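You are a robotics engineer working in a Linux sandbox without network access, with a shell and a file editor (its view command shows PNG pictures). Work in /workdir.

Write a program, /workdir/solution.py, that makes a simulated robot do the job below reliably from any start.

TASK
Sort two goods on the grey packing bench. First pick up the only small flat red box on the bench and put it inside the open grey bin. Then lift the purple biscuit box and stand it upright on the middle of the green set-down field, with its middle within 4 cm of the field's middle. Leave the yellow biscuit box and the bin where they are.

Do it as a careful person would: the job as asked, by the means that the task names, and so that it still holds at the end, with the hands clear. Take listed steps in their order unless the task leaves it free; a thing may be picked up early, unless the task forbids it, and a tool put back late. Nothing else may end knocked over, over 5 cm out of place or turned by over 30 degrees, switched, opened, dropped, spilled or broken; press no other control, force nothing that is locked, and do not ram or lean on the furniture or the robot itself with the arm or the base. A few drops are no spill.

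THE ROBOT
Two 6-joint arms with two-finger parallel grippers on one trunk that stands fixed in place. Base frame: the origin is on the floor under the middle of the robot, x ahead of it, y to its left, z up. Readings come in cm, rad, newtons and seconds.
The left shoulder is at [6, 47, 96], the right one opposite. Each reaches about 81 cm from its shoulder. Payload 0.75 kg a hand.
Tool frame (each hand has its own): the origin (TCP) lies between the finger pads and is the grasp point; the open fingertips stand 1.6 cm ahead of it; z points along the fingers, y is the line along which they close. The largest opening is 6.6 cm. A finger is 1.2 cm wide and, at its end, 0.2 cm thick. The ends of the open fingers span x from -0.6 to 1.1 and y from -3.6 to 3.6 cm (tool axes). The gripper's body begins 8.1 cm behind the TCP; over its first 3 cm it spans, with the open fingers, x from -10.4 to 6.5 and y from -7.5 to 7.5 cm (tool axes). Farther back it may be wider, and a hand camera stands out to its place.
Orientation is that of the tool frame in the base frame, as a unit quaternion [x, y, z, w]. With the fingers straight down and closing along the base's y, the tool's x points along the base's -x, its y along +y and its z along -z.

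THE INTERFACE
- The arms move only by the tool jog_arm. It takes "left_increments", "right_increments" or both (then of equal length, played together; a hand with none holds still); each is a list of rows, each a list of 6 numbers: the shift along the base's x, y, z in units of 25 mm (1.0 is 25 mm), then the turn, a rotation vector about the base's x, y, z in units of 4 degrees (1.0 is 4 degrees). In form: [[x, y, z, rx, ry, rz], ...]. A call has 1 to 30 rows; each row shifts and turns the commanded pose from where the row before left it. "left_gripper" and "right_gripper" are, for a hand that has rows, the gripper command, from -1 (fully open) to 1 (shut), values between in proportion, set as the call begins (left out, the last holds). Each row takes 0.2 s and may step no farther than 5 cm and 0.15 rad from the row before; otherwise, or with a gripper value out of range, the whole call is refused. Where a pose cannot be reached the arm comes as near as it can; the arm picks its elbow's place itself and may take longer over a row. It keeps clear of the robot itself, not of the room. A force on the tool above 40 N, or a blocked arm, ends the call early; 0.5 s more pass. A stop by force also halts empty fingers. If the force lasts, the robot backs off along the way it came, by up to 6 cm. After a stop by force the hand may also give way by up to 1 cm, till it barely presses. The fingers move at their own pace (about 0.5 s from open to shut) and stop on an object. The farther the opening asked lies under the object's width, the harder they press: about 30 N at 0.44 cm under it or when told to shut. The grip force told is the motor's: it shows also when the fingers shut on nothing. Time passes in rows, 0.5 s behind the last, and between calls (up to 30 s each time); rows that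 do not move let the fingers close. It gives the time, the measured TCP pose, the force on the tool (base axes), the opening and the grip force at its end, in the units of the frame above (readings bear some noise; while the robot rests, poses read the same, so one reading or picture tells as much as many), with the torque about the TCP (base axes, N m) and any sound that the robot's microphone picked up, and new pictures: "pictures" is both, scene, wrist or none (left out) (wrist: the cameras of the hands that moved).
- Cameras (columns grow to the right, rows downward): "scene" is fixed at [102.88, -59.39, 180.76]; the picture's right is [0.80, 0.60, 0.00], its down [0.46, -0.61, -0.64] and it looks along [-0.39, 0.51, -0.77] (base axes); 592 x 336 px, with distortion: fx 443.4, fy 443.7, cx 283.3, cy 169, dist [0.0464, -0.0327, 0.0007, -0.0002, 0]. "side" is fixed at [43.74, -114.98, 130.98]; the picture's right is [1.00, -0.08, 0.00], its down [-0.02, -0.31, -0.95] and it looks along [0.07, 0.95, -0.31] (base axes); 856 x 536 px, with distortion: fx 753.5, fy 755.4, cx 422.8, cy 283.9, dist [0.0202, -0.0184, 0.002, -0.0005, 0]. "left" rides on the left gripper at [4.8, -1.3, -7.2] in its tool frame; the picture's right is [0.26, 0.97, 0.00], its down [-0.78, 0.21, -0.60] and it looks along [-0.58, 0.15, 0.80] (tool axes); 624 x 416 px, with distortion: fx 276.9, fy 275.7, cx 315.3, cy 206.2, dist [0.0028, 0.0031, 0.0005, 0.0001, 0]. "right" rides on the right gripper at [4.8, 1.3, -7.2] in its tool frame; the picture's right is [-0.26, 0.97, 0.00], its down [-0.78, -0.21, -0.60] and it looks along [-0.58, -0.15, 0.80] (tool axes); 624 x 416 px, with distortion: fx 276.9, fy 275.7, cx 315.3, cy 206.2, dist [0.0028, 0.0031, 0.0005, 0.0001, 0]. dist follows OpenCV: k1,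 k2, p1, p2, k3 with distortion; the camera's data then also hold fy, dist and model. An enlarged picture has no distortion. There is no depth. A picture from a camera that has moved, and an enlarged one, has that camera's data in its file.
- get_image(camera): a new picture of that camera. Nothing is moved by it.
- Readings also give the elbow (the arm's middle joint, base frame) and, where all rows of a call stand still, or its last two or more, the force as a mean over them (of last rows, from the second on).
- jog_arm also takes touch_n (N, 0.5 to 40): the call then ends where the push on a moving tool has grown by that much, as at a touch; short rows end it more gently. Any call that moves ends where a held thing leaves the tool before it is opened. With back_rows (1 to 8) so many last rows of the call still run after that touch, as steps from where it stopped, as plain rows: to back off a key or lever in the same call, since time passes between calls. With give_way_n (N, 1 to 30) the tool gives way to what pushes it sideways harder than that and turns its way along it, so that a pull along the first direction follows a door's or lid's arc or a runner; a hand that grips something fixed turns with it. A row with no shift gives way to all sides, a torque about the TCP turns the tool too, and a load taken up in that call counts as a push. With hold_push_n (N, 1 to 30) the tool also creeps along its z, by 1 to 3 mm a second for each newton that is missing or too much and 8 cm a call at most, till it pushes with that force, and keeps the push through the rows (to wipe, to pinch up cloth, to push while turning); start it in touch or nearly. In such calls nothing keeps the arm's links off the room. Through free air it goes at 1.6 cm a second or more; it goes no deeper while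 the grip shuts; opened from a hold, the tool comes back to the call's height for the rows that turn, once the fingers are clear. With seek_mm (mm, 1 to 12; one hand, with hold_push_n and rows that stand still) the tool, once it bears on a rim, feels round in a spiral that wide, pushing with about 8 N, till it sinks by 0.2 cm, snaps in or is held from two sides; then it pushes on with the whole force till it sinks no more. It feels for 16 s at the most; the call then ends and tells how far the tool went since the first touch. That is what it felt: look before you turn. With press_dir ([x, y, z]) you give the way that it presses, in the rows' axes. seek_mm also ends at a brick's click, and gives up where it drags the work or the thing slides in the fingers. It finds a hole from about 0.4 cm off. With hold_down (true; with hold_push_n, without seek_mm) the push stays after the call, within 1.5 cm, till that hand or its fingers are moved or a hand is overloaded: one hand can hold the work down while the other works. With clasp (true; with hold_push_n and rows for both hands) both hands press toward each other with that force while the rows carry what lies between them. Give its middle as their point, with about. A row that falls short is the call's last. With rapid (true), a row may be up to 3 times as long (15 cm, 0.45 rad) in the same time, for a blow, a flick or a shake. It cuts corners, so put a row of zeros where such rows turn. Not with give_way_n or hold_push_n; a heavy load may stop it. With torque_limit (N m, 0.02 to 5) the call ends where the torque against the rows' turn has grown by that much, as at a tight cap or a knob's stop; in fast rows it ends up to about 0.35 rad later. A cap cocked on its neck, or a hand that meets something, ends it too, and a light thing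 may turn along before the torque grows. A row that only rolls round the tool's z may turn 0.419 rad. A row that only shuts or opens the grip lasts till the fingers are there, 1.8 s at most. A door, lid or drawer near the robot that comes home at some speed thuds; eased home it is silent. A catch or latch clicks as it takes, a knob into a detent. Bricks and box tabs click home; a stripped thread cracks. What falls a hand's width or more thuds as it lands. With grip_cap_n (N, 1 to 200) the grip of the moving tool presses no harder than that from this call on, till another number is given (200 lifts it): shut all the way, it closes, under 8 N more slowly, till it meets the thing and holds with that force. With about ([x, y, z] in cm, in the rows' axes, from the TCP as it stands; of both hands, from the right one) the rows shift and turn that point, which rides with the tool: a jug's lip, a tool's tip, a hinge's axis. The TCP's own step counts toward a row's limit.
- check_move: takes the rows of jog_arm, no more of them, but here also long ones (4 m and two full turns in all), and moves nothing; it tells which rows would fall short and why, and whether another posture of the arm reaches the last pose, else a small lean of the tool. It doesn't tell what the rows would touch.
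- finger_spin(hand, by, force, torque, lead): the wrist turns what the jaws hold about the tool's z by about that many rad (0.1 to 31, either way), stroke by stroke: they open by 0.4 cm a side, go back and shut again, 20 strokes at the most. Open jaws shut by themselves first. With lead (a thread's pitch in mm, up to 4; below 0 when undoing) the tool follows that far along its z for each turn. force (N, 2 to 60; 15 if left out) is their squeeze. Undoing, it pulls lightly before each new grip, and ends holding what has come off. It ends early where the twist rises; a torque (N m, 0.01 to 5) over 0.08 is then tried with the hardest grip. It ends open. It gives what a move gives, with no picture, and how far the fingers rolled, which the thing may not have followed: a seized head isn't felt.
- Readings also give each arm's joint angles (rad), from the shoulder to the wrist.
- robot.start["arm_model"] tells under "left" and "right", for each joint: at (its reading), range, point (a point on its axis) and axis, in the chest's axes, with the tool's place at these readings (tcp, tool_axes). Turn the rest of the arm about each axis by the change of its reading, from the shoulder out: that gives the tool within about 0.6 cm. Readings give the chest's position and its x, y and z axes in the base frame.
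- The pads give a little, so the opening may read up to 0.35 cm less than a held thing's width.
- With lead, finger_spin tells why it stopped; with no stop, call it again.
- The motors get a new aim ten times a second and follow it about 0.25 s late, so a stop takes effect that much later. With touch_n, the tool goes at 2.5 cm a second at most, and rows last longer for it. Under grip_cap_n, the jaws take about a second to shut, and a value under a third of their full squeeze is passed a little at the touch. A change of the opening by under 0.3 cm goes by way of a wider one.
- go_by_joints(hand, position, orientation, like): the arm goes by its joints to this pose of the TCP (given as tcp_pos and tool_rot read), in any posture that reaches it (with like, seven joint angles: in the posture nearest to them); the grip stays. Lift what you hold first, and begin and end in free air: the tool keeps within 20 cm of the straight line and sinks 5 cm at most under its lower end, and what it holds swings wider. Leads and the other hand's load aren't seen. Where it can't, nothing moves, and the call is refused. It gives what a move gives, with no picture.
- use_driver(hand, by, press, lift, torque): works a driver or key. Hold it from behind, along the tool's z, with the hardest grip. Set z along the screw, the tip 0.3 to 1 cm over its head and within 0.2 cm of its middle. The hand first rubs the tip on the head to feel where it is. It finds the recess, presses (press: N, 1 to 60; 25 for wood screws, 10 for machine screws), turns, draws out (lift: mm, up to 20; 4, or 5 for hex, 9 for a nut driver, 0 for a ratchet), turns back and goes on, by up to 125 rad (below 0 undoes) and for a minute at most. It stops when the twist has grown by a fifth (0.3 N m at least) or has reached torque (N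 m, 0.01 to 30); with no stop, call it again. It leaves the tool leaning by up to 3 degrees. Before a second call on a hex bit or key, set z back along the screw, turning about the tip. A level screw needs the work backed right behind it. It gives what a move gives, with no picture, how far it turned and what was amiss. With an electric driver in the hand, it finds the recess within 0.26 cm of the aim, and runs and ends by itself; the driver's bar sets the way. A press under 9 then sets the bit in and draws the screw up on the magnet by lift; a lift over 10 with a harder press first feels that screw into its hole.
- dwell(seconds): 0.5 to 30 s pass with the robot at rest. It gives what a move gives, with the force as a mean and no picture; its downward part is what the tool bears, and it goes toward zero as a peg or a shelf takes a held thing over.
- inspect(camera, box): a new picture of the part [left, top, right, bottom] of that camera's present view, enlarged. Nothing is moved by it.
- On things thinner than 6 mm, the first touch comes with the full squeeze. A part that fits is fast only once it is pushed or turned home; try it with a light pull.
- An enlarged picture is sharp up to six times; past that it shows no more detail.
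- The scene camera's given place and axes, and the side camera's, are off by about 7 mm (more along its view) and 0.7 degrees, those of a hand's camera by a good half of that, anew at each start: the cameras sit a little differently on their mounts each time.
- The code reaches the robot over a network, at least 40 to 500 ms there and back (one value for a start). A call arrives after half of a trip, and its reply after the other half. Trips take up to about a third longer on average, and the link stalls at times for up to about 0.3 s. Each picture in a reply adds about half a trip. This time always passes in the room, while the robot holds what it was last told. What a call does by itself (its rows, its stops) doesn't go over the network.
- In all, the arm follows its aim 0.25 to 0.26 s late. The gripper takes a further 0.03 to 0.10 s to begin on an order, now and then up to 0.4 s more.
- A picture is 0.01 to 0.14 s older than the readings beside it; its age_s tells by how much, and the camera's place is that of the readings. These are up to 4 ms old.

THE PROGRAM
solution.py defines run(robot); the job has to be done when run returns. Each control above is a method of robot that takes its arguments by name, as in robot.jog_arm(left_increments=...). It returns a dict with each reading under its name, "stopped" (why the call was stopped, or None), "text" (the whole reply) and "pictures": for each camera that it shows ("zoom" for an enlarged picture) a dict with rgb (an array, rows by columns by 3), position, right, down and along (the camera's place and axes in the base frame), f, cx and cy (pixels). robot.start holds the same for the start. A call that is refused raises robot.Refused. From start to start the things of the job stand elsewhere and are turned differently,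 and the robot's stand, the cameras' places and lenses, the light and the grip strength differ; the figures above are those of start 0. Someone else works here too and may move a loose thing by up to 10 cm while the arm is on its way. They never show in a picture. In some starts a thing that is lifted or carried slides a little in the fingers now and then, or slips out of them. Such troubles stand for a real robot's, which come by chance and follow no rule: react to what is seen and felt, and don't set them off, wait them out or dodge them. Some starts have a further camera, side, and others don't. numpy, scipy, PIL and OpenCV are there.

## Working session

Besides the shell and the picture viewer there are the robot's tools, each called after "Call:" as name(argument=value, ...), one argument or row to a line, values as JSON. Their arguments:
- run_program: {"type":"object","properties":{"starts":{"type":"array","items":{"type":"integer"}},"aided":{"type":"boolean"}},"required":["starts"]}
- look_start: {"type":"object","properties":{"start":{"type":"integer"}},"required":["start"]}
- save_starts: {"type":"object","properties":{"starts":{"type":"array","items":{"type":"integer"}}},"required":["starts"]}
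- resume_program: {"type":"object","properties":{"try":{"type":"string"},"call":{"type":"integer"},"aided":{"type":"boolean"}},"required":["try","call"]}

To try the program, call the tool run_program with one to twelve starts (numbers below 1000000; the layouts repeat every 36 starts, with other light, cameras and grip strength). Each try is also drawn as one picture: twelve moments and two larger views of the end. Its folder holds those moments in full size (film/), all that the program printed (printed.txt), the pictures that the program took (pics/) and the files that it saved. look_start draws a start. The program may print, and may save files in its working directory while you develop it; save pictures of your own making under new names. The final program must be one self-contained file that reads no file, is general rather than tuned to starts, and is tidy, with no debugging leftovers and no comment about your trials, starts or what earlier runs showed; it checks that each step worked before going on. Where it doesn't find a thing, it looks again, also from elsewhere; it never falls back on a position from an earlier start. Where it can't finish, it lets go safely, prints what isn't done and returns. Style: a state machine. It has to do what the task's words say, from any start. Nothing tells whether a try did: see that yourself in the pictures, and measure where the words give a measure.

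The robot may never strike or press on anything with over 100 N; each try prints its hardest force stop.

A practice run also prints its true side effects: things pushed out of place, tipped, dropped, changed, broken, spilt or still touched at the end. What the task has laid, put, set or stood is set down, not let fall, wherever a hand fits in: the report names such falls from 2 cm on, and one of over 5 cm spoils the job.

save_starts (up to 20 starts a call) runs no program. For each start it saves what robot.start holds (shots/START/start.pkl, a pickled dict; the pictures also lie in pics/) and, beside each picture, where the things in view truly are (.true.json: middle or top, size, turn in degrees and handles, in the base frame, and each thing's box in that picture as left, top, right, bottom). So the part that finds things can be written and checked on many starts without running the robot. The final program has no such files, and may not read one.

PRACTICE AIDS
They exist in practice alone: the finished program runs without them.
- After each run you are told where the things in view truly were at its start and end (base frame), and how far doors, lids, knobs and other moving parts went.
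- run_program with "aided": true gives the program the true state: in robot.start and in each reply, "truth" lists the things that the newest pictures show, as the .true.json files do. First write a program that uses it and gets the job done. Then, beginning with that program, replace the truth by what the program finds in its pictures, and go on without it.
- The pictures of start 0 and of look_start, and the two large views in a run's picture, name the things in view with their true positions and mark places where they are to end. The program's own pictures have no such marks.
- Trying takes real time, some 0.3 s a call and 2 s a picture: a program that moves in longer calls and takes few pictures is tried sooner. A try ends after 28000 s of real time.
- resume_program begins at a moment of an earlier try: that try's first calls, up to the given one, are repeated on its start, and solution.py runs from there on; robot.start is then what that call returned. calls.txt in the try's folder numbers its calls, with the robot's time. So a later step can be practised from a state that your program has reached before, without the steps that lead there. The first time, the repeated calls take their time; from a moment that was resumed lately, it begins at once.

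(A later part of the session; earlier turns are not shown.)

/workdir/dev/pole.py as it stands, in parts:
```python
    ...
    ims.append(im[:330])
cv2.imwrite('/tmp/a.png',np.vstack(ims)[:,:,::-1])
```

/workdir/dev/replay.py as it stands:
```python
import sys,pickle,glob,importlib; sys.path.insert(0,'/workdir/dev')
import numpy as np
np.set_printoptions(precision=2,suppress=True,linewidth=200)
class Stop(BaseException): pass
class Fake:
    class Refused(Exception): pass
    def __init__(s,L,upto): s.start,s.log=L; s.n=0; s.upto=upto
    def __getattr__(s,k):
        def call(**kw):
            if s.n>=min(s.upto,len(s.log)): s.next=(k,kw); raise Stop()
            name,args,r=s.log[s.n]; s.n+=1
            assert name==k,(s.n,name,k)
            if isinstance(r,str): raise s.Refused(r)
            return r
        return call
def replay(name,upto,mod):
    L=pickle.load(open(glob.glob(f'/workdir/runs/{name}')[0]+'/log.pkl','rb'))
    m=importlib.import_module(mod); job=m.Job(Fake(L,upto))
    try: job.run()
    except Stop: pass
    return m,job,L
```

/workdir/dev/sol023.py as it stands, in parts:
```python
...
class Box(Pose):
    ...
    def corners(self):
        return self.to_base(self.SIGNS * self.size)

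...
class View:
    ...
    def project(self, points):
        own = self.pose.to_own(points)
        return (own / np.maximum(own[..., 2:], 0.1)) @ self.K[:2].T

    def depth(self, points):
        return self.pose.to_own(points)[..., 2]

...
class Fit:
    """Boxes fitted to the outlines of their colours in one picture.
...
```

Call:
run_program(
  starts=[185,193,181,183,184,187,191,192,194,195,196,197],
)

```text
start 185: the program ran to its end; ended at 212 s after 127 calls; force stops 0; side effects: none; picture: runs/023_start185/film.png
truly, at the start (base frame, cm): small red box middle [48.1, -28.8, 88.5], turned -44.0 degrees; grey order bin middle [64.8, 9.9, 81.2], turned -114.0 degrees; biscuit box middle [48.1, -28.8, 82.0], turned -134.0 degrees; green set-down field top [59.5, -18.0, 76.5], turned -90.0 degrees
truly, at the end (base frame, cm): small red box middle [61.9, 10.9, 78.0], turned 150.0 degrees; grey order bin middle [64.8, 9.9, 81.2], turned -114.0 degrees; biscuit box middle [59.7, -18.7, 82.0], turned -119.0 degrees; green set-down field top [59.5, -18.0, 76.5], turned -90.0 degrees
truly, parts that move: shipping box lid turns from 0 (shut) to 112 (open) degrees: -0 at the start, -0 to -0 on the way, -0 at the end; start button slides from 0 (shut) to 5 (open) mm: -0 at the start, -0 to -0 on the way, -0 at the end; stop button slides from 0 (shut) to 5 (open) mm: -0 at the start, -0 to -0 on the way, -0 at the end; jog button slides from 0 (shut) to 5 (open) mm: -0 at the start, -0 to -0 on the way, -0 at the end; main switch turns from 0 (shut) to 90 (open) degrees: 90 at the start, 90 to 90 on the way, 90 at the end; reset button slides from 0 (shut) to 5 (open) mm: -0 at the start, -0 to -0 on the way, -0 at the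 end; lane selector turns from -60 (shut) to 60 (open) degrees: -60 at the start, -60 to -60 on the way, -60 at the end
The red box is in the bin and the purple box stands on the field.
su pir chl ror par ror lar su grb chl stb su t=207

start 193: the program ran to its end; ended at 272 s after 179 calls; force stops 0; side effects: none; picture: runs/023_start193/film.png
truly, at the start (base frame, cm): small red box middle [29.3, 5.2, 88.5], turned 70.0 degrees; grey order bin middle [40.0, 29.8, 81.2], turned 42.0 degrees; biscuit box middle [29.3, 5.2, 82.0], turned -20.0 degrees; green set-down field top [54.5, -23.0, 76.5], turned -90.0 degrees
truly, at the end (base frame, cm): small red box middle [42.7, 29.9, 78.0], turned -41.0 degrees; grey order bin middle [40.0, 29.8, 81.2], turned 42.0 degrees; biscuit box middle [54.6, -23.2, 82.0], turned -92.0 degrees; green set-down field top [54.5, -23.0, 76.5], turned -90.0 degrees; biscuit box middle [52.0, 60.1, 82.0], turned -84.0 degrees
truly, parts that move: check scale tare button slides from 0 (shut) to 2 (open) mm: -0 at the start, -0 to -0 on the way, -0 at the end; shipping box lid turns from 0 (shut) to 112 (open) degrees: -0 at the start, -0 to -0 on the way, -0 at the end; start button slides from 0 (shut) to 5 (open) mm: -0 at the start, -0 to -0 on the way, -0 at the end; stop button slides from 0 (shut) to 5 (open) mm: -0 at the start, -0 to -0 on the way, -0 at the end; main switch turns from 0 (shut) to 90 (open) degrees: 90 at the start, 90 to 90 on the way, 90 at the end; jog button slides from 0 (shut) to 5 (open) mm: -0 at the start, -0 to -0 on the way, -0 at the end; reset button slides from 0 (shut) to 5 (open) mm: -0 at the start, -0 to -0 on the way, -0 at the end
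The red box is in the bin and the purple box stands on the field.
su pir chl ror par ror lar su grb chl stb su grb chl stb su t=271

start 181: the program ran to its end; ended at 175 s after 106 calls; force stops 0; side effects: none; picture: runs/023_start181/film.png
truly, at the start (base frame, cm): small red box middle [47.1, -20.8, 88.5], turned -131.0 degrees; grey order bin middle [47.9, 9.3, 81.2], turned 175.0 degrees; biscuit box middle [47.1, -20.8, 82.0], turned 139.0 degrees; green set-down field top [59.5, -18.0, 76.5], turned -90.0 degrees
truly, at the end (base frame, cm): small red box middle [48.5, 4.7, 78.0], turned -99.0 degrees; grey order bin middle [47.9, 9.3, 81.2], turned 175.0 degrees; biscuit box middle [59.8, -18.9, 82.0], turned -179.0 degrees; green set-down field top [59.5, -18.0, 76.5], turned -90.0 degrees
truly, parts that move: start button slides from 0 (shut) to 5 (open) mm: -0 at the start, -0 to -0 on the way, -0 at the end; stop button slides from 0 (shut) to 5 (open) mm: -0 at the start, -0 to -0 on the way, -0 at the end; jog button slides from 0 (shut) to 5 (open) mm: -0 at the start, -0 to -0 on the way, -0 at the end; reset button slides from 0 (shut) to 5 (open) mm: -0 at the start, -0 to -0 on the way, -0 at the end; shipping box lid turns from 0 (shut) to 112 (open) degrees: -0 at the start, -0 to -0 on the way, -0 at the end; main switch turns from 0 (shut) to 90 (open) degrees: 90 at the start, 90 to 90 on the way, 90 at the end; lane selector turns from -60 (shut) to 60 (open) degrees: -60 at the start, -60 to -60 on the way, -60 at the end
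The red box is in the bin and the purple box stands on the field.
su pir chl ror lar su grb chl stb su t=173

start 183: the program ran to its end; ended at 207 s after 116 calls; force stops 0; side effects: none; picture: runs/023_start183/film.png
truly, at the start (base frame, cm): small red box middle [48.0, -2.4, 88.5], turned -81.0 degrees; grey order bin middle [49.9, 22.5, 81.2], turned 27.0 degrees; biscuit box middle [48.0, -2.4, 82.0], turned -171.0 degrees; green set-down field top [59.5, -23.0, 76.5], turned -90.0 degrees
truly, at the end (base frame, cm): small red box middle [50.6, 22.1, 78.0], turned -61.0 degrees; grey order bin middle [49.9, 22.5, 81.2], turned 27.0 degrees; biscuit box middle [60.0, -23.1, 82.0], turned -178.0 degrees; green set-down field top [59.5, -23.0, 76.5], turned -90.0 degrees; biscuit box middle [57.0, 57.7, 82.0], turned -84.0 degrees
truly, parts that move: shipping box lid turns from 0 (shut) to 112 (open) degrees: -0 at the start, -0 to -0 on the way, -0 at the end; start button slides from 0 (shut) to 5 (open) mm: -0 at the start, -0 to -0 on the way, -0 at the end; stop button slides from 0 (shut) to 5 (open) mm: -0 at the start, -0 to -0 on the way, -0 at the end; main switch turns from 0 (shut) to 90 (open) degrees: 90 at the start, 90 to 90 on the way, 90 at the end; jog button slides from 0 (shut) to 5 (open) mm: -0 at the start, -0 to -0 on the way, -0 at the end; lane selector turns from -60 (shut) to 60 (open) degrees: -60 at the start, -60 to -60 on the way, -60 at the end; reset button slides from 0 (shut) to 5 (open) mm: -0 at the start, -0 to -0 on the way, -0 at the end
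The red box is in the bin and the purple box stands on the field.
su pir chl ror par ror lar su grb chl stb su t=206

start 184: the program ran to its end; ended at 412 s after 242 calls; force stops 0; side effects: none; picture: runs/023_start184/film.png
truly, at the start (base frame, cm): small red box middle [33.8, -18.0, 88.5], turned -41.0 degrees; grey order bin middle [42.3, 13.2, 81.2], turned 162.0 degrees; biscuit box middle [33.8, -18.0, 82.0], turned -131.0 degrees; green set-down field top [59.5, -23.0, 76.5], turned -90.0 degrees
truly, at the end (base frame, cm): small red box middle [41.2, 14.0, 78.0], turned 70.0 degrees; grey order bin middle [42.3, 13.2, 81.2], turned 162.0 degrees; biscuit box middle [59.7, -22.5, 82.0], turned -178.0 degrees; green set-down field top [59.5, -23.0, 76.5], turned -90.0 degrees; biscuit box middle [57.0, 48.9, 82.0], turned -84.0 degrees
truly, parts that move: start button slides from 0 (shut) to 5 (open) mm: -0 at the start, -0 to -0 on the way, -0 at the end; stop button slides from 0 (shut) to 5 (open) mm: -0 at the start, -0 to -0 on the way, -0 at the end; shipping box lid turns from 0 (shut) to 112 (open) degrees: -0 at the start, -0 to -0 on the way, -0 at the end; jog button slides from 0 (shut) to 5 (open) mm: -0 at the start, -0 to -0 on the way, -0 at the end; main switch turns from 0 (shut) to 90 (open) degrees: 90 at the start, 90 to 90 on the way, 90 at the end; reset button slides from 0 (shut) to 5 (open) mm: -0 at the start, -0 to -0 on the way, -0 at the end; lane selector turns from -60 (shut) to 60 (open) degrees: -60 at the start, -60 to -60 on the way, -60 at the end
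stand_biscuit: the right arm was stopped: stopped in row 11 (right hand): the held thing left the tool; the commanded pose is now the measured one
grip_biscuit: the purple box is no longer where the right hand saw it
grip_biscuit: the right arm was stopped: stopped in row 8 (right hand): the held thing left the tool; the commanded pose is now the measured one
grip_biscuit: the right arm was stopped: stopped in row 7 (right hand): the held thing left the tool; the commanded pose is now the measured one
The red box is in the bin and the purple box stands on the field.
su pir chl ror par ror lar su grb chl stb re su grb re su grb re su grb re su grb chl stb su t=410

start 187: the program ran to its end; ended at 182 s after 121 calls; force stops 0; side effects: none; picture: runs/023_start187/film.png
truly, at the start (base frame, cm): small red box middle [41.6, -2.9, 88.5], turned 41.0 degrees; grey order bin middle [53.7, 37.9, 81.2], turned -18.0 degrees; biscuit box middle [41.6, -2.9, 82.0], turned -49.0 degrees; green set-down field top [59.5, -13.0, 76.5], turned -90.0 degrees
truly, at the end (base frame, cm): small red box middle [50.9, 35.2, 78.0], turned 71.0 degrees; grey order bin middle [53.7, 37.9, 81.2], turned -18.0 degrees; biscuit box middle [59.8, -13.1, 82.0], turned -119.0 degrees; green set-down field top [59.5, -13.0, 76.5], turned -90.0 degrees
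truly, parts that move: reset button slides from 0 (shut) to 5 (open) mm: -0 at the start, -0 to -0 on the way, -0 at the end; jog button slides from 0 (shut) to 5 (open) mm: -0 at the start, -0 to -0 on the way, -0 at the end; front clamp lever turns from -25 (shut) to 25 (open) degrees: -25 at the start, -25 to -25 on the way, -25 at the end; emergency stop knob slides from 0 (shut) to 13 (open) mm: 0 at the start, 0 to 0 on the way, 0 at the end; stop button slides from 0 (shut) to 5 (open) mm: -0 at the start, -0 to -0 on the way, -0 at the end; start button slides from 0 (shut) to 5 (open) mm: -0 at the start, -0 to -0 on the way, -0 at the end; back clamp lever turns from -25 (shut) to 25 (open) degrees: -25 at the start, -25 to -25 on the way, -25 at the end; main switch turns from 0 (shut) to 90 (open) degrees: 90 at the start, 90 to 90 on the way, 90 at the end
The red box is in the bin and the purple box stands on the field.
su pir chl ror par ror lar su grb chl stb su t=181

start 191: the program ran to its end; ended at 146 s after 99 calls; force stops 0; side effects: none; picture: runs/023_start191/film.png
truly, at the start (base frame, cm): small red box middle [29.3, -6.7, 88.5], turned -11.0 degrees; grey order bin middle [36.1, 16.2, 81.2], turned 92.0 degrees; biscuit box middle [29.3, -6.7, 82.0], turned -101.0 degrees; green set-down field top [54.5, -13.0, 76.5], turned -90.0 degrees
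truly, at the end (base frame, cm): small red box middle [38.7, 14.8, 78.0], turned -173.0 degrees; grey order bin middle [36.1, 16.2, 81.2], turned 92.0 degrees; biscuit box middle [54.8, -13.5, 82.0], turned -118.0 degrees; green set-down field top [54.5, -13.0, 76.5], turned -90.0 degrees; biscuit box middle [47.0, 54.0, 82.0], turned -84.0 degrees
truly, parts that move: start button slides from 0 (shut) to 5 (open) mm: -0 at the start, -0 to -0 on the way, -0 at the end; shipping box lid turns from 0 (shut) to 112 (open) degrees: -0 at the start, -0 to -0 on the way, -0 at the end; stop button slides from 0 (shut) to 5 (open) mm: -0 at the start, -0 to -0 on the way, -0 at the end; main switch turns from 0 (shut) to 90 (open) degrees: 90 at the start, 90 to 90 on the way, 90 at the end; jog button slides from 0 (shut) to 5 (open) mm: -0 at the start, -0 to -0 on the way, -0 at the end; lane selector turns from -60 (shut) to 60 (open) degrees: -60 at the start, -60 to -60 on the way, -60 at the end; reset button slides from 0 (shut) to 5 (open) mm: -0 at the start, -0 to -0 on the way, -0 at the end
The red box is in the bin and the purple box stands on the field.
su pir chl ror lar su grb chl stb su t=146

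start 192: the program ran to its end; ended at 181 s after 118 calls; force stops 0; side effects: none; picture: runs/023_start192/film.png
truly, at the start (base frame, cm): small red box middle [37.3, -16.2, 88.5], turned -69.0 degrees; grey order bin middle [59.1, 19.4, 81.2], turned -19.0 degrees; biscuit box middle [37.3, -16.2, 82.0], turned -159.0 degrees; green set-down field top [64.5, -18.0, 76.5], turned -90.0 degrees
truly, at the end (base frame, cm): small red box middle [58.5, 18.4, 78.0], turned 67.0 degrees; grey order bin middle [59.1, 19.4, 81.2], turned -19.0 degrees; biscuit box middle [64.2, -18.7, 82.0], turned 179.0 degrees; green set-down field top [64.5, -18.0, 76.5], turned -90.0 degrees; biscuit box middle [56.0, 49.0, 82.0], turned -84.0 degrees
truly, parts that move: start button slides from 0 (shut) to 5 (open) mm: -0 at the start, -0 to -0 on the way, -0 at the end; stop button slides from 0 (shut) to 5 (open) mm: -0 at the start, -0 to -0 on the way, -0 at the end; jog button slides from 0 (shut) to 5 (open) mm: -0 at the start, -0 to -0 on the way, -0 at the end; shipping box lid turns from 0 (shut) to 112 (open) degrees: -0 at the start, -0 to -0 on the way, -0 at the end; main switch turns from 0 (shut) to 90 (open) degrees: 90 at the start, 90 to 90 on the way, 90 at the end; lane selector turns from -60 (shut) to 60 (open) degrees: -60 at the start, -60 to -60 on the way, -60 at the end; reset button slides from 0 (shut) to 5 (open) mm: -0 at the start, -0 to -0 on the way, -0 at the end
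The red box is in the bin and the purple box stands on the field.
su pir chl ror par ror lar su grb chl stb su t=176

start 194: the program ran to its end; ended at 157 s after 107 calls; force stops 0; side effects: none; picture: runs/023_start194/film.png
truly, at the start (base frame, cm): small red box middle [45.9, -7.6, 88.5], turned 133.0 degrees; grey order bin middle [57.3, 29.4, 81.2], turned 137.0 degrees; biscuit box middle [45.9, -7.6, 82.0], turned 43.0 degrees; green set-down field top [64.5, -23.0, 76.5], turned -90.0 degrees
truly, at the end (base frame, cm): small red box middle [54.4, 25.8, 78.0], turned -131.0 degrees; grey order bin middle [57.3, 29.4, 81.2], turned 137.0 degrees; biscuit box middle [64.6, -22.9, 82.0], turned -3.0 degrees; green set-down field top [64.5, -23.0, 76.5], turned -90.0 degrees
truly, parts that move: check scale tare button slides from 0 (shut) to 2 (open) mm: -0 at the start, -0 to -0 on the way, -0 at the end; shipping box lid turns from 0 (shut) to 112 (open) degrees: -0 at the start, -0 to -0 on the way, -0 at the end; start button slides from 0 (shut) to 5 (open) mm: -0 at the start, -0 to -0 on the way, -0 at the end; stop button slides from 0 (shut) to 5 (open) mm: -0 at the start, -0 to -0 on the way, -0 at the end; main switch turns from 0 (shut) to 90 (open) degrees: 90 at the start, 90 to 90 on the way, 90 at the end; jog button slides from 0 (shut) to 5 (open) mm: -0 at the start, -0 to -0 on the way, -0 at the end; lane selector turns from -60 (shut) to 60 (open) degrees: -60 at the start, -60 to -60 on the way, -60 at the end; reset button slides from 0 (shut) to 5 (open) mm: -0 at the start, -0 to -0 on the way, -0 at the end
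The red box is in the bin and the purple box stands on the field.
su pir chl ror lar su grb chl stb su t=151

start 195: the program ran to its end; ended at 224 s after 115 calls; force stops 0; side effects: none; picture: runs/023_start195/film.png
truly, at the start (base frame, cm): small red box middle [41.7, -8.0, 88.5], turned -176.0 degrees; grey order bin middle [44.3, 33.6, 81.2], turned -131.0 degrees; biscuit box middle [41.7, -8.0, 82.0], turned 94.0 degrees; green set-down field top [59.5, -18.0, 76.5], turned -90.0 degrees
truly, at the end (base frame, cm): small red box middle [45.2, 33.2, 78.0], turned 137.0 degrees; grey order bin middle [44.4, 33.5, 81.2], turned -131.0 degrees; biscuit box middle [59.7, -17.3, 82.0], turned 75.0 degrees; green set-down field top [59.5, -18.0, 76.5], turned -90.0 degrees; biscuit box middle [57.0, 61.9, 82.0], turned -84.0 degrees
truly, parts that move: check scale tare button slides from 0 (shut) to 2 (open) mm: -0 at the start, -0 to -0 on the way, -0 at the end; shipping box lid turns from 0 (shut) to 112 (open) degrees: -0 at the start, -0 to -0 on the way, -0 at the end; start button slides from 0 (shut) to 5 (open) mm: -0 at the start, -0 to -0 on the way, -0 at the end; stop button slides from 0 (shut) to 5 (open) mm: -0 at the start, -0 to -0 on the way, -0 at the end; main switch turns from 0 (shut) to 90 (open) degrees: 90 at the start, 90 to 90 on the way, 90 at the end; jog button slides from 0 (shut) to 5 (open) mm: -0 at the start, -0 to -0 on the way, -0 at the end; reset button slides from 0 (shut) to 5 (open) mm: -0 at the start, -0 to -0 on the way, -0 at the end
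pinch_red: there is no room to look at the box
The red box is in the bin and the purple box stands on the field.
su pir re su pir chl ror lar su grb chl stb su t=222

start 196: the program ran to its end; ended at 677 s after 349 calls; force stops 0; side effects: none; picture: runs/023_start196/film.png
truly, at the start (base frame, cm): small red box middle [27.7, -13.3, 88.5], turned 30.0 degrees; grey order bin middle [44.8, 26.2, 81.2], turned -135.0 degrees; biscuit box middle [27.7, -13.3, 82.0], turned -60.0 degrees; green set-down field top [54.5, -18.0, 76.5], turned -90.0 degrees
truly, at the end (base frame, cm): small red box middle [27.2, -9.2, 88.5], turned 31.0 degrees; grey order bin middle [44.8, 26.2, 81.2], turned -135.0 degrees; biscuit box middle [27.7, -13.3, 82.0], turned -60.0 degrees; green set-down field top [54.5, -18.0, 76.5], turned -90.0 degrees; biscuit box middle [52.0, 58.4, 82.0], turned -84.0 degrees
truly, parts that move: check scale tare button slides from 0 (shut) to 2 (open) mm: -0 at the start, -0 to -0 on the way, -0 at the end; shipping box lid turns from 0 (shut) to 112 (open) degrees: -0 at the start, -0 to -0 on the way, -0 at the end; start button slides from 0 (shut) to 5 (open) mm: -0 at the start, -0 to -0 on the way, -0 at the end
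survey: not all things can be found
survey: not all things can be found
survey: not all things can be found
survey: not all things can be found
survey: not all things can be found
survey: not all things can be found
Not done: the red box is not in the bin.
Not done: the purple box does not stand on the middle of the field.
su pir chl su pir chl su pir chl su re su re su re su re su re su re su re su re su re su re su re su re su giu re t=677

start 197: the program ran to its end; ended at 233 s after 150 calls; force stops 0; side effects: none; picture: runs/023_start197/film.png
truly, at the start (base frame, cm): small red box middle [37.9, -5.8, 88.5], turned 117.0 degrees; grey order bin middle [51.4, 21.6, 81.2], turned -74.0 degrees; biscuit box middle [37.9, -5.8, 82.0], turned 27.0 degrees; green set-down field top [59.5, -18.0, 76.5], turned -90.0 degrees
truly, at the end (base frame, cm): small red box middle [52.2, 21.4, 78.0], turned -162.0 degrees; grey order bin middle [51.4, 21.6, 81.2], turned -74.0 degrees; biscuit box middle [59.1, -17.5, 82.0], turned -4.0 degrees; green set-down field top [59.5, -18.0, 76.5], turned -90.0 degrees; biscuit box middle [57.0, 56.5, 82.0], turned -84.0 degrees
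truly, parts that move: check scale tare button slides from 0 (shut) to 2 (open) mm: -0 at the start, -0 to -0 on the way, -0 at the end; shipping box lid turns from 0 (shut) to 112 (open) degrees: -0 at the start, -0 to -0 on the way, -0 at the end; start button slides from 0 (shut) to 5 (open) mm: -0 at the start, -0 to -0 on the way, -0 at the end; stop button slides from 0 (shut) to 5 (open) mm: -0 at the start, -0 to -0 on the way, -0 at the end; main switch turns from 0 (shut) to 90 (open) degrees: 90 at the start, 90 to 90 on the way, 90 at the end; jog button slides from 0 (shut) to 5 (open) mm: -0 at the start, -0 to -0 on the way, -0 at the end; lane selector turns from -60 (shut) to 60 (open) degrees: -60 at the start, -60 to -60 on the way, -60 at the end; reset button slides from 0 (shut) to 5 (open) mm: -0 at the start, -0 to -0 on the way, -0 at the end
The purple box has slid in the fingers and is put back.
The red box is in the bin and the purple box stands on the field.
su pir chl ror lar su grb chl su grb chl stb su t=232
```

```bash
cd /workdir && grep -v "^   #.* n1 \|swing" runs/023_start196/trace.txt | sed -n 1,75p | cut -c1-200 | grep -v "find_bin\|find_field"
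```

```text
STATE survey #2 t=2
   #3 8 l n21 at [ 28.05  53.8  113.67] err [ 0.03 -0.01 -0.04] dq [ 5  3 -1 -7  2  7] way +-+-++ F [10.7, 2.5, 7.5] o 6.61
   #5 12 r n17 at [ 27.95 -53.97 113.66] err [-0.07 -0.16 -0.06] dq [-5  1  1 -3  1 -9] way --+--- F [10.1, -1.3, 10.1] o 6.6
  goods #8 scene {'biscuit': '[ 28.32 -12.53  82.  ] yaw 120 tilt 0.0', 'red': '[ 28.2  -12.46  88.5 ] yaw -150 tilt 0.0'}
STATE pinch_red #8 t=12
  plan pinch left cost 5.0 at [30.46 -6.68 88.5 ] z [-0. -1. -0.] grip [-4.85 -3.89  0.  ] [0.5  0.87 0.  ] box [ 28.2  -12.46  88.5 ] yaw -150 tilt 0.0
   #13 38 l n5 at [30.6   4.42 93.31] err [ 0.12  0.09 -0.19] dq [ 3  3  1 -2  1 -2] way +++--- F [0.2, -0.2, 5.7] o 6.61
  refit #14 left ['red', 'biscuit'] [ 26.87 -13.25  87.25] yaw -152 tilt 2.3 d [-1.33 -0.78 -1.25] match [1.   0.63] [85, 34] mount [ 0.77 -0.09  0.21]
  reframe scene [-0.83 -0.49 -0.75] now [-0.83 -0.49  0.  ]
  compare_cameras #15 [1.   0.97] [78, 70]
   #16 43 l n11 at [29.47 -4.17 87.25] err [-0.04 -0.12 -0.08] dq [-4  1 -1 -8  5  2] way -+--+- F [-6.9, 11.5, 6.2] o 6.61
  refit #17 left ['red', 'biscuit'] [ 27.19 -13.27  87.41] yaw -152 tilt 2.5 d [ 0.31 -0.02  0.16] match [0.85 0.89] [67, 47] mount [ 0.76 -0.08  0.21]
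   #18 46 l n7 at [29.68 -7.57 87.81] err [ 0.04 -0.01  0.01] dq [ 2  2 -4  6 -2 -1] way -+--+- F [-7.8, 12.6, 6.5] o 6.61
   #20 fingers left 0.0 1.9 25.6
   #21 53 l n8 at [29.58 -7.63 93.52] err [-0.14  0.   -0.15] dq [-2  0  3  1  2  4] way --+++- F [8.8, -12.1, -11.5] o 1.9
STATE check_lift #21 t=53
  hold #22 red d [-0.02  0.03  1.35] [0.8  2.27 0.73] [0.83] [62] o 1.9 down [ 0.03 -1.    0.04]
The red box has slid in the fingers and is put back.
   #23 55 l n4 at [30.1  -6.37 93.23] err [ 0.04  0.02 -0.28] dq [ 2  3 -2  9  6 -4] way ++++-- F [0.7, -3.5, 4.7] o 1.9
  feel 5.9926814159288355
   #37 fingers left 3.8 3.76 0.0
   #38 74 l n13 at [30.54 -1.54 87.44] err [ 0.   -0.05 -0.13] dq [-1  4 -2 -2  0  1] way +-++-+ F [6.8, -11.6, -10.6] o 3.76
   #39 77 l n10 at [30.55 -1.44 96.44] err [0.01 0.1  0.  ] dq [ 2 -1  3  2 -2  2] way +-+++- F [9.2, -10.2, -10.5] o 3.76
   #40 fingers left 6.6 6.55 0.0
STATE survey #40 t=80
  goods #48 scene {'biscuit': '[ 27.73 -12.93  82.  ] yaw 118 tilt 0.0', 'red': '[ 27.64 -11.77  88.5 ] yaw -152 tilt 0.0'}
STATE pinch_red #48 t=87
  plan pinch left cost 4.6 at [29.64 -6.29 88.5 ] z [-0.03 -1.   -0.  ] grip [-4.35 -3.89  0.  ] [0.5  0.87 0.  ] box [ 27.64 -11.77  88.5 ] yaw -152 tilt 0.0
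   #53 114 l n5 at [29.78  4.66 93.35] err [-0.21 -0.04 -0.15] dq [-4  2  3 -1  0  7] way -++--+ F [1.4, -0.4, 4.3] o 6.55
  refit #54 left ['red', 'biscuit'] [ 27.14 -12.11  87.2 ] yaw -151 tilt 2.4 d [-0.5  -0.34 -1.3 ] match [0.94 0.6 ] [67, 26] mount [ 0.79 -0.08  0.2 ]
  reframe scene [-0.29 -0.21 -0.78] now [-1.12 -0.7   0.  ]
  compare_cameras #55 [1.   0.97] [78, 73]
   #56 120 l n11 at [29.09 -3.12 86.98] err [-0.05 -0.02 -0.26] dq [-1  4 -1 -1  3 14] way -+--++ F [-6.1, 9.9, 6.8] o 6.55
  refit #57 left ['red', 'biscuit'] [ 27.33 -12.09  87.42] yaw -152 tilt 3.1 d [0.19 0.02 0.22] match [0.88 0.78] [73, 54] mount [ 0.79 -0.08  0.2 ]
  refit #59 left ['red', 'biscuit'] [ 27.39 -12.26  87.37] yaw -152 tilt 3.1 d [ 0.06 -0.17 -0.05] match [0.91 0.78] [70, 49] mount [ 0.79 -0.08  0.2 ]
   #60 124 l n7 at [29.37 -6.81 87.9 ] err [-0.05 -0.02  0.1 ] dq [ -3  -2   3 -10  -1   4] way -+--+- F [-6.6, 11.9, 6.3] o 6.55
   #62 fingers left 0.0 1.88 26.2
   #63 132 l n8 at [29.27 -6.88 93.69] err [-0.07  0.09 -0.21] dq [-1 -1  6 -1  5 -2] way --+++- F [9.2, -11.7, -10.4] o 1.88
STATE check_lift #63 t=132
  hold #64 red d [0.22 0.03 1.26] [ 0.81 -1.7   0.77] [0.82] [65] o 1.88 down [ 0.04 -1.    0.04]
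The red box has slid in the fingers and is put back.
   #65 134 l n4 at [28.89 -5.69 93.53] err [-0.08 -0.05 -0.16] dq [  0   0  -3  11   8 -11] way --+--+ F [8.2, -12.9, -8.8] o 1.88
  feel 6.035394577885954
   #79 fingers left 3.8 3.79 0.1
   #80 152 l n13 at [29.04 -0.74 87.4 ] err [ 0.12 -0.08  0.03] dq [ 2  5 -7  2 -5 -4] way +-++-+ F [6.5, -9.8, -11.5] o 3.79
   #81 155 l n10 at [29.02 -0.65 96.55] err [-0.01  0.09  0.15] dq [  2  -1   3  -1 -10  -1] way +-+++- F [8.9, -9.3, -10.1] o 3.79
   #82 fingers left 6.6 6.58 0.2
STATE survey #82 t=157
  goods #90 scene {}
  goods #92 side {'biscuit': '[ 27.53 -13.69  82.  ] yaw 120 tilt 0.0', 'red': '[ 27.82 -11.31  88.5 ] yaw -151 tilt 0.0'}
STATE pinch_red #92 t=164
  plan pinch left cost 3.8 at [28.88 -6.48 88.5 ] z [-0.01 -1.    0.  ] grip [-3.3  -3.69  0.  ] [0.5  0.87 0.  ] box [ 27.82 -11.31  88.5 ] yaw -151 tilt 0.0
   #97 198 l n5 at [32.75  4.48 93.58] err [0.26 0.   0.08] dq [ 3  1 -5 -2  1 -3] way ++---- F [-9.0, 5.9, 6.4] o 6.58
  refit #98 left ['red', 'biscuit'] [ 27.22 -10.58  87.36] yaw -151 tilt 1.9 d [-0.6   0.74 -1.14] match [1.   0.97] [81, 56] mount [ 0.78 -0.08  0.19]
  reframe side [-0.37  0.44 -0.68] now [-0.37  0.44  0.  ]
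  compare_cameras #99 [1. 1.] [95, 88]
   #100 203 l n11 at [28.3  -2.36 87.39] err [-0.04 -0.11 -0.11] dq [-2  3 -4 -1  2  3] way -+--++ F [-6.0, 10.6, 7.7] o 6.58
  refit #101 left ['red', 'biscuit'] [ 27.36 -11.24  87.42] yaw -152 tilt 2.4 d [ 0.14 -0.66  0.06] match [0.7  0.87] [55, 53] mount [ 0.78 -0.08  0.19]
   #102 208 l n8 at [28.49 -6.46 87.95] err [-0.02 -0.04  0.11] dq [-2 -3  1 -3  2 -4] way -+--+- F [-6.1, 11.5, 7.2] o 6.58
   #104 fingers left 0.0 1.89 25.1
   #105 215 l n8 at [28.46 -6.46 93.55] err [-0.12  0.08 -0.29] dq [-1  0  5  2  5  5] way --+++- F [9.3, -11.7, -11.9] o 1.89
STATE check_lift #105 t=215
  hold #106 red d [ 0.81 -0.02  1.91] [ 0.91 -0.3   0.53] [0.82] [50] o 1.89 down [ 0.03 -1.    0.04]
The red box has slid in the fingers and is put back.
   #107 217 l n4 at [27.85 -4.66 93.38] err [ 0.08 -0.05 -0.18] dq [ 0  4 -3  0  3  7] way +-+--+ F [8.2, -12.9, -9.4] o 1.89
  feel 5.800919477847561
   #121 fingers left 3.8 3.79 0.0
   #122 236 l n13 at [27.99  0.12 87.74] err [-0.03 -0.13  0.08] dq [-2 -3 -3  2  7 -2] way +-++-+ F [5.8, -9.4, -10.7] o 3.79
   #123 238 l n10 at [28.02  0.16 96.66] err [ 0.03  0.04 -0.08] dq [ 2  3  0  2 -4  5] way +-+++- F [7.3, -9.6, -10.1] o 3.79
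   #124 fingers left 6.6 6.6 0.0
STATE survey #124 t=241
```

```bash
cd /workdir && sed -n '/STATE grip_biscuit/,$p' runs/023_start184/trace.txt | grep  "STATE\|fingers\|hold\|plan move\|refit\|!!" | cut -c1-180 | head -50; grep -v "^   #\|swing" runs/023_start195/trace.txt | head -18 | cut -c1-200
```

```text
STATE grip_biscuit #77 t=136
  plan move_biscuit right cost 0.3 at [ 34.26 -18.31  84.5 ] z [ 0.17  0.19 -0.97] grip [0.  0.  2.5] [ 0.26  0.   -0.97] box [ 34.26 -18.31  82.  ] yaw 49 tilt 0.0
  plan move_biscuit right cost 0.7 at [ 60.16 -23.88  84.5 ] z [ 0.26 -0.   -0.97] grip [0.  0.  2.5] [ 0.26  0.   -0.97] box [ 60.16 -23.88  82.  ] yaw -0 tilt 0.0
  refit #79 right ['biscuit'] [ 33.86 -17.4   82.86] yaw 42 tilt 4.7 d [-0.4   0.92  0.86] match [1.] [125] mount [ 0.36  0.21 -0.19]
  refit #82 right ['biscuit'] [ 33.47 -17.06  82.39] yaw 42 tilt 5.1 d [-0.39  0.33 -0.47] match [0.96] [64] mount [ 0.36  0.21 -0.19]
  refit #87 right ['biscuit'] [ 33.54 -17.19  82.36] yaw 42 tilt 5.4 d [ 0.07 -0.13 -0.03] match [0.93] [67] mount [ 0.36  0.21 -0.19]
  refit #90 right ['biscuit'] [ 33.49 -17.21  82.42] yaw 42 tilt 5.7 d [-0.05 -0.02  0.06] match [0.99] [68] mount [ 0.36  0.21 -0.19]
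   #99 fingers right 0.0 5.84 17.4
STATE check_lift #100 t=174
  hold #101 biscuit d [-0.06 -0.02  0.21] [0.15 0.34 0.23] [0.96] [44] o 5.84 down [ 0.29 -0.09  0.95]
STATE stand_biscuit #101 t=174
   !! jog_arm stopped in row 11 (right hand): the held thing left the tool; the commanded pose is now the measured one time: 177.4 left_tcp_pos: [27.85, 53.63, 113.66] left_tool_ro
STATE recover #102 t=177
   #105 fingers right 6.6 6.57 0.1
STATE survey #110 t=195
STATE grip_biscuit #116 t=196
  plan move_biscuit right cost 0.3 at [ 45.71 -20.88  84.5 ] z [ 0.22  0.14 -0.97] grip [0.  0.  2.5] [ 0.26  0.   -0.97] box [ 45.71 -20.88  82.  ] yaw 32 tilt 0.0
  plan move_biscuit right cost 0.5 at [ 59.92 -23.33  84.5 ] z [ 0.26 -0.   -0.97] grip [0.  0.  2.5] [ 0.26  0.   -0.97] box [ 59.92 -23.33  82.  ] yaw -0 tilt 0.0
  refit #118 right ['biscuit'] [ 45.52 -20.49  82.73] yaw 26 tilt 5.3 d [-0.19  0.39  0.73] match [0.99] [129] mount [ 0.36  0.22 -0.21]
  refit #124 right ['biscuit'] [ 46.83 -19.92  84.96] yaw 25 tilt 5.3 d [1.31 0.57 2.23] match [0.55] [55] mount [ 0.36  0.22 -0.21]
STATE recover #124 t=220
STATE survey #130 t=235
STATE grip_biscuit #135 t=237
  plan move_biscuit right cost 0.4 at [ 52.81 -18.04  84.5 ] z [ 0.22  0.13 -0.97] grip [0.  0.  2.5] [ 0.26  0.   -0.97] box [ 52.81 -18.04  82.  ] yaw 31 tilt 0.0
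  plan move_biscuit right cost 0.8 at [ 59.81 -23.1   84.5 ] z [ 0.26 -0.   -0.97] grip [0.  0.  2.5] [ 0.26  0.   -0.97] box [ 59.81 -23.1   82.  ] yaw -0 tilt 0.0
  refit #137 right ['biscuit'] [ 52.81 -17.94  82.67] yaw 25 tilt 5.5 d [-0.01  0.1   0.67] match [0.99] [129] mount [ 0.36  0.22 -0.21]
  refit #143 right ['biscuit'] [ 52.79 -17.74  82.37] yaw 26 tilt 5.7 d [-0.02  0.2  -0.3 ] match [0.97] [69] mount [ 0.36  0.22 -0.21]
   #152 fingers right 0.0 5.86 17.5
   !! jog_arm stopped in row 8 (right hand): the held thing left the tool; the commanded pose is now the measured one time: 271.4 left_tcp_pos: [27.86, 53.63, 113.65] left_tool_rot
STATE recover #153 t=271
   #156 fingers right 6.6 6.58 0.1
STATE survey #162 t=290
STATE grip_biscuit #167 t=292
  plan move_biscuit right cost 0.3 at [ 53.2  -16.96  84.5 ] z [ 0.22  0.13 -0.97] grip [0.  0.  2.5] [ 0.26  0.   -0.97] box [ 53.2  -16.96  82.  ] yaw 31 tilt 0.0
  plan move_biscuit right cost 0.7 at [ 59.8  -23.04  84.5 ] z [ 0.26 -0.   -0.97] grip [0.  0.  2.5] [ 0.26  0.   -0.97] box [ 59.8  -23.04  82.  ] yaw -0 tilt 0.0
  refit #169 right ['biscuit'] [ 53.09 -16.76  82.64] yaw 25 tilt 5.5 d [-0.11  0.2   0.64] match [0.98] [129] mount [ 0.36  0.22 -0.21]
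  refit #174 right ['biscuit'] [ 53.13 -16.64  82.39] yaw 25 tilt 5.7 d [ 0.04  0.12 -0.24] match [0.99] [70] mount [ 0.36  0.22 -0.21]
   #183 fingers right 0.0 5.86 17.5
   !! jog_arm stopped in row 7 (right hand): the held thing left the tool; the commanded pose is now the measured one time: 325.5 left_tcp_pos: [27.85, 53.63, 113.65] left_tool_rot
STATE recover #184 t=326
   #187 fingers right 6.6 6.58 0.1
STATE survey #192 t=343
STATE grip_biscuit #197 t=344
  plan move_biscuit right cost 0.5 at [ 52.13 -17.28  84.5 ] z [ 0.24  0.11 -0.97] grip [-2.   0.   2.5] [ 0.26  0.   -0.97] box [ 53.96 -16.46  82.  ] yaw 24 tilt 0.0
  plan move_biscuit right cost 0.7 at [ 58.73 -24.66  84.5 ] z [ 0.13  0.22 -0.97] grip [-2.   0.   2.5] [ 0.26  0.   -0.97] box [ 59.73 -22.93  82.  ] yaw 60 tilt 0.0
  refit #199 right ['biscuit'] [ 53.45 -16.44  82.31] yaw 19 tilt 5.4 d [-0.51  0.02  0.31] match [0.99] [131] mount [ 0.36  0.22 -0.21]
  refit #205 right ['biscuit'] [ 53.75 -16.64  82.31] yaw 18 tilt 5.7 d [ 0.3 -0.2  0. ] match [1.] [87] mount [ 0.38  0.22 -0.24]
  refit #208 right ['biscuit'] [ 53.81 -16.72  82.37] yaw 18 tilt 5.9 d [ 0.06 -0.08  0.06] match [1.] [100] mount [ 0.38  0.22 -0.24]
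   #217 fingers right 0.0 5.86 17.5
STATE check_lift #218 t=381
STATE survey #2 t=2
  goods #8 scene {'biscuit': '[42.54 -4.31 82.  ] yaw 92 tilt 0.0', 'red': '[42.78 -3.99 88.5 ] yaw -176 tilt 0.0'}
  find_bin #8 [45.28 36.01 81.25] yaw 138 tilt 0.0 q 0.89
  find_field #8 [ 59.6 -14.4  76.5] yaw 90 tilt 0.0 q 0.92
STATE pinch_red #8 t=13
  plan pinch left cost 4.6 at [37.37 -3.93 88.5 ] z [ 0.98 -0.19  0.  ] grip [ 5.4  -0.41  0.  ] [-0.97  0.26  0.  ] box [42.78 -3.99 88.5 ] yaw -176 tilt 0.0
  refit #12 left ['red', 'biscuit'] [41.76 -7.55 88.4 ] yaw -174 tilt 1.1 d [-1.02 -3.57 -0.1 ] match [1.   0.94] [96, 64] mount [-0.29  0.12  0.29]
  reframe scene [-0.62 -2.14 -0.06] now [-0.62 -2.14  0.  ]
  compare_cameras #13 [0.9  0.81] [78, 73]
pinch_red: there is no room to look at the box
STATE recover #13 t=34
STATE survey #19 t=53
  goods #23 scene {'biscuit': '[41.9  -6.46 82.  ] yaw 93 tilt 0.0', 'red': '[42.17 -6.12 88.5 ] yaw -176 tilt 0.0'}
  find_bin #23 [44.83 33.72 81.25] yaw 138 tilt 0.0 q 0.89
STATE pinch_red #23 t=53
  plan pinch left cost 4.8 at [36.59 -3.59 88.5 ] z [ 0.98 -0.19  0.  ] grip [ 5.4  -2.91  0.  ] [-0.97  0.26  0.  ] box [42.17 -6.12 88.5 ] yaw -176 tilt 0.0
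  refit #26 left ['red', 'biscuit'] [41.77 -7.46 88.53] yaw -174 tilt 2.5 d [-0.4  -1.34  0.03] match [0.99 0.88] [93, 57] mount [-0.29  0.12  0.29]
  reframe scene [-0.26 -0.8   0.02] now [-0.88 -2.94  0.  ]
```

```bash
cd /workdir/dev && cat > t196.py <<'E'
from replay import *
import cv2
import sol023 as m
fits=[]; f0=m.Fit.__init__
def init(s,*a,**k): f0(s,*a,**k); fits.append(s)
m.Fit.__init__=init
ims=[]
def show(f,extra=()):
    v=f.view; im=v.rgb.clip(0,255).astype(np.uint8).copy()
    for b,c in [(x,(0,255,0)) for x in extra]+[(x,(0,255,255)) for x in f.boxes]:
        cs=b.corners()
        for i in range(8):
            for j in range(i):
                if bin(i^j).count('1')==1:
                    pts=np.linspace(cs[i],cs[j],20); pts=pts[v.depth(pts)>0.5]
                    cv2.polylines(im,[v.project(pts).astype(np.int32)],False,c,1)
    ims.append(im)
for a,b in ((17,22),(101,106)):
    m,job,L=replay('023_start196',a,'sol023'); show(fits[-1])
    m,job,L=replay('023_start196',b,'sol023'); f=max(fits[-3:],key=lambda f:f.score); show(f,[fits[-3].start[0]]); print([(x.match,x.hits,x.box.p) for x in fits[-3:]])
cv2.imwrite('/tmp/a.png',np.vstack([np.hstack(ims[:2]),np.hstack(ims[2:])])[:,:,::-1])
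E
python t196.py | grep -v "^The red"
```

```text
[([0.8], [60], array([-2.21, -0.03,  6.19])), ([0.8133333333333334], [61], array([-2.23, -0.  ,  6.56])), ([0.8266666666666667], [62], array([-2.28,  0.03,  7.14]))]
[([0.7910447761194029], [53], array([-0.97, -0.04,  5.1 ])), ([0.8095238095238095], [51], array([-0.54, -0.03,  5.96])), ([0.819672131147541], [50], array([-0.2 , -0.02,  6.75]))]
```

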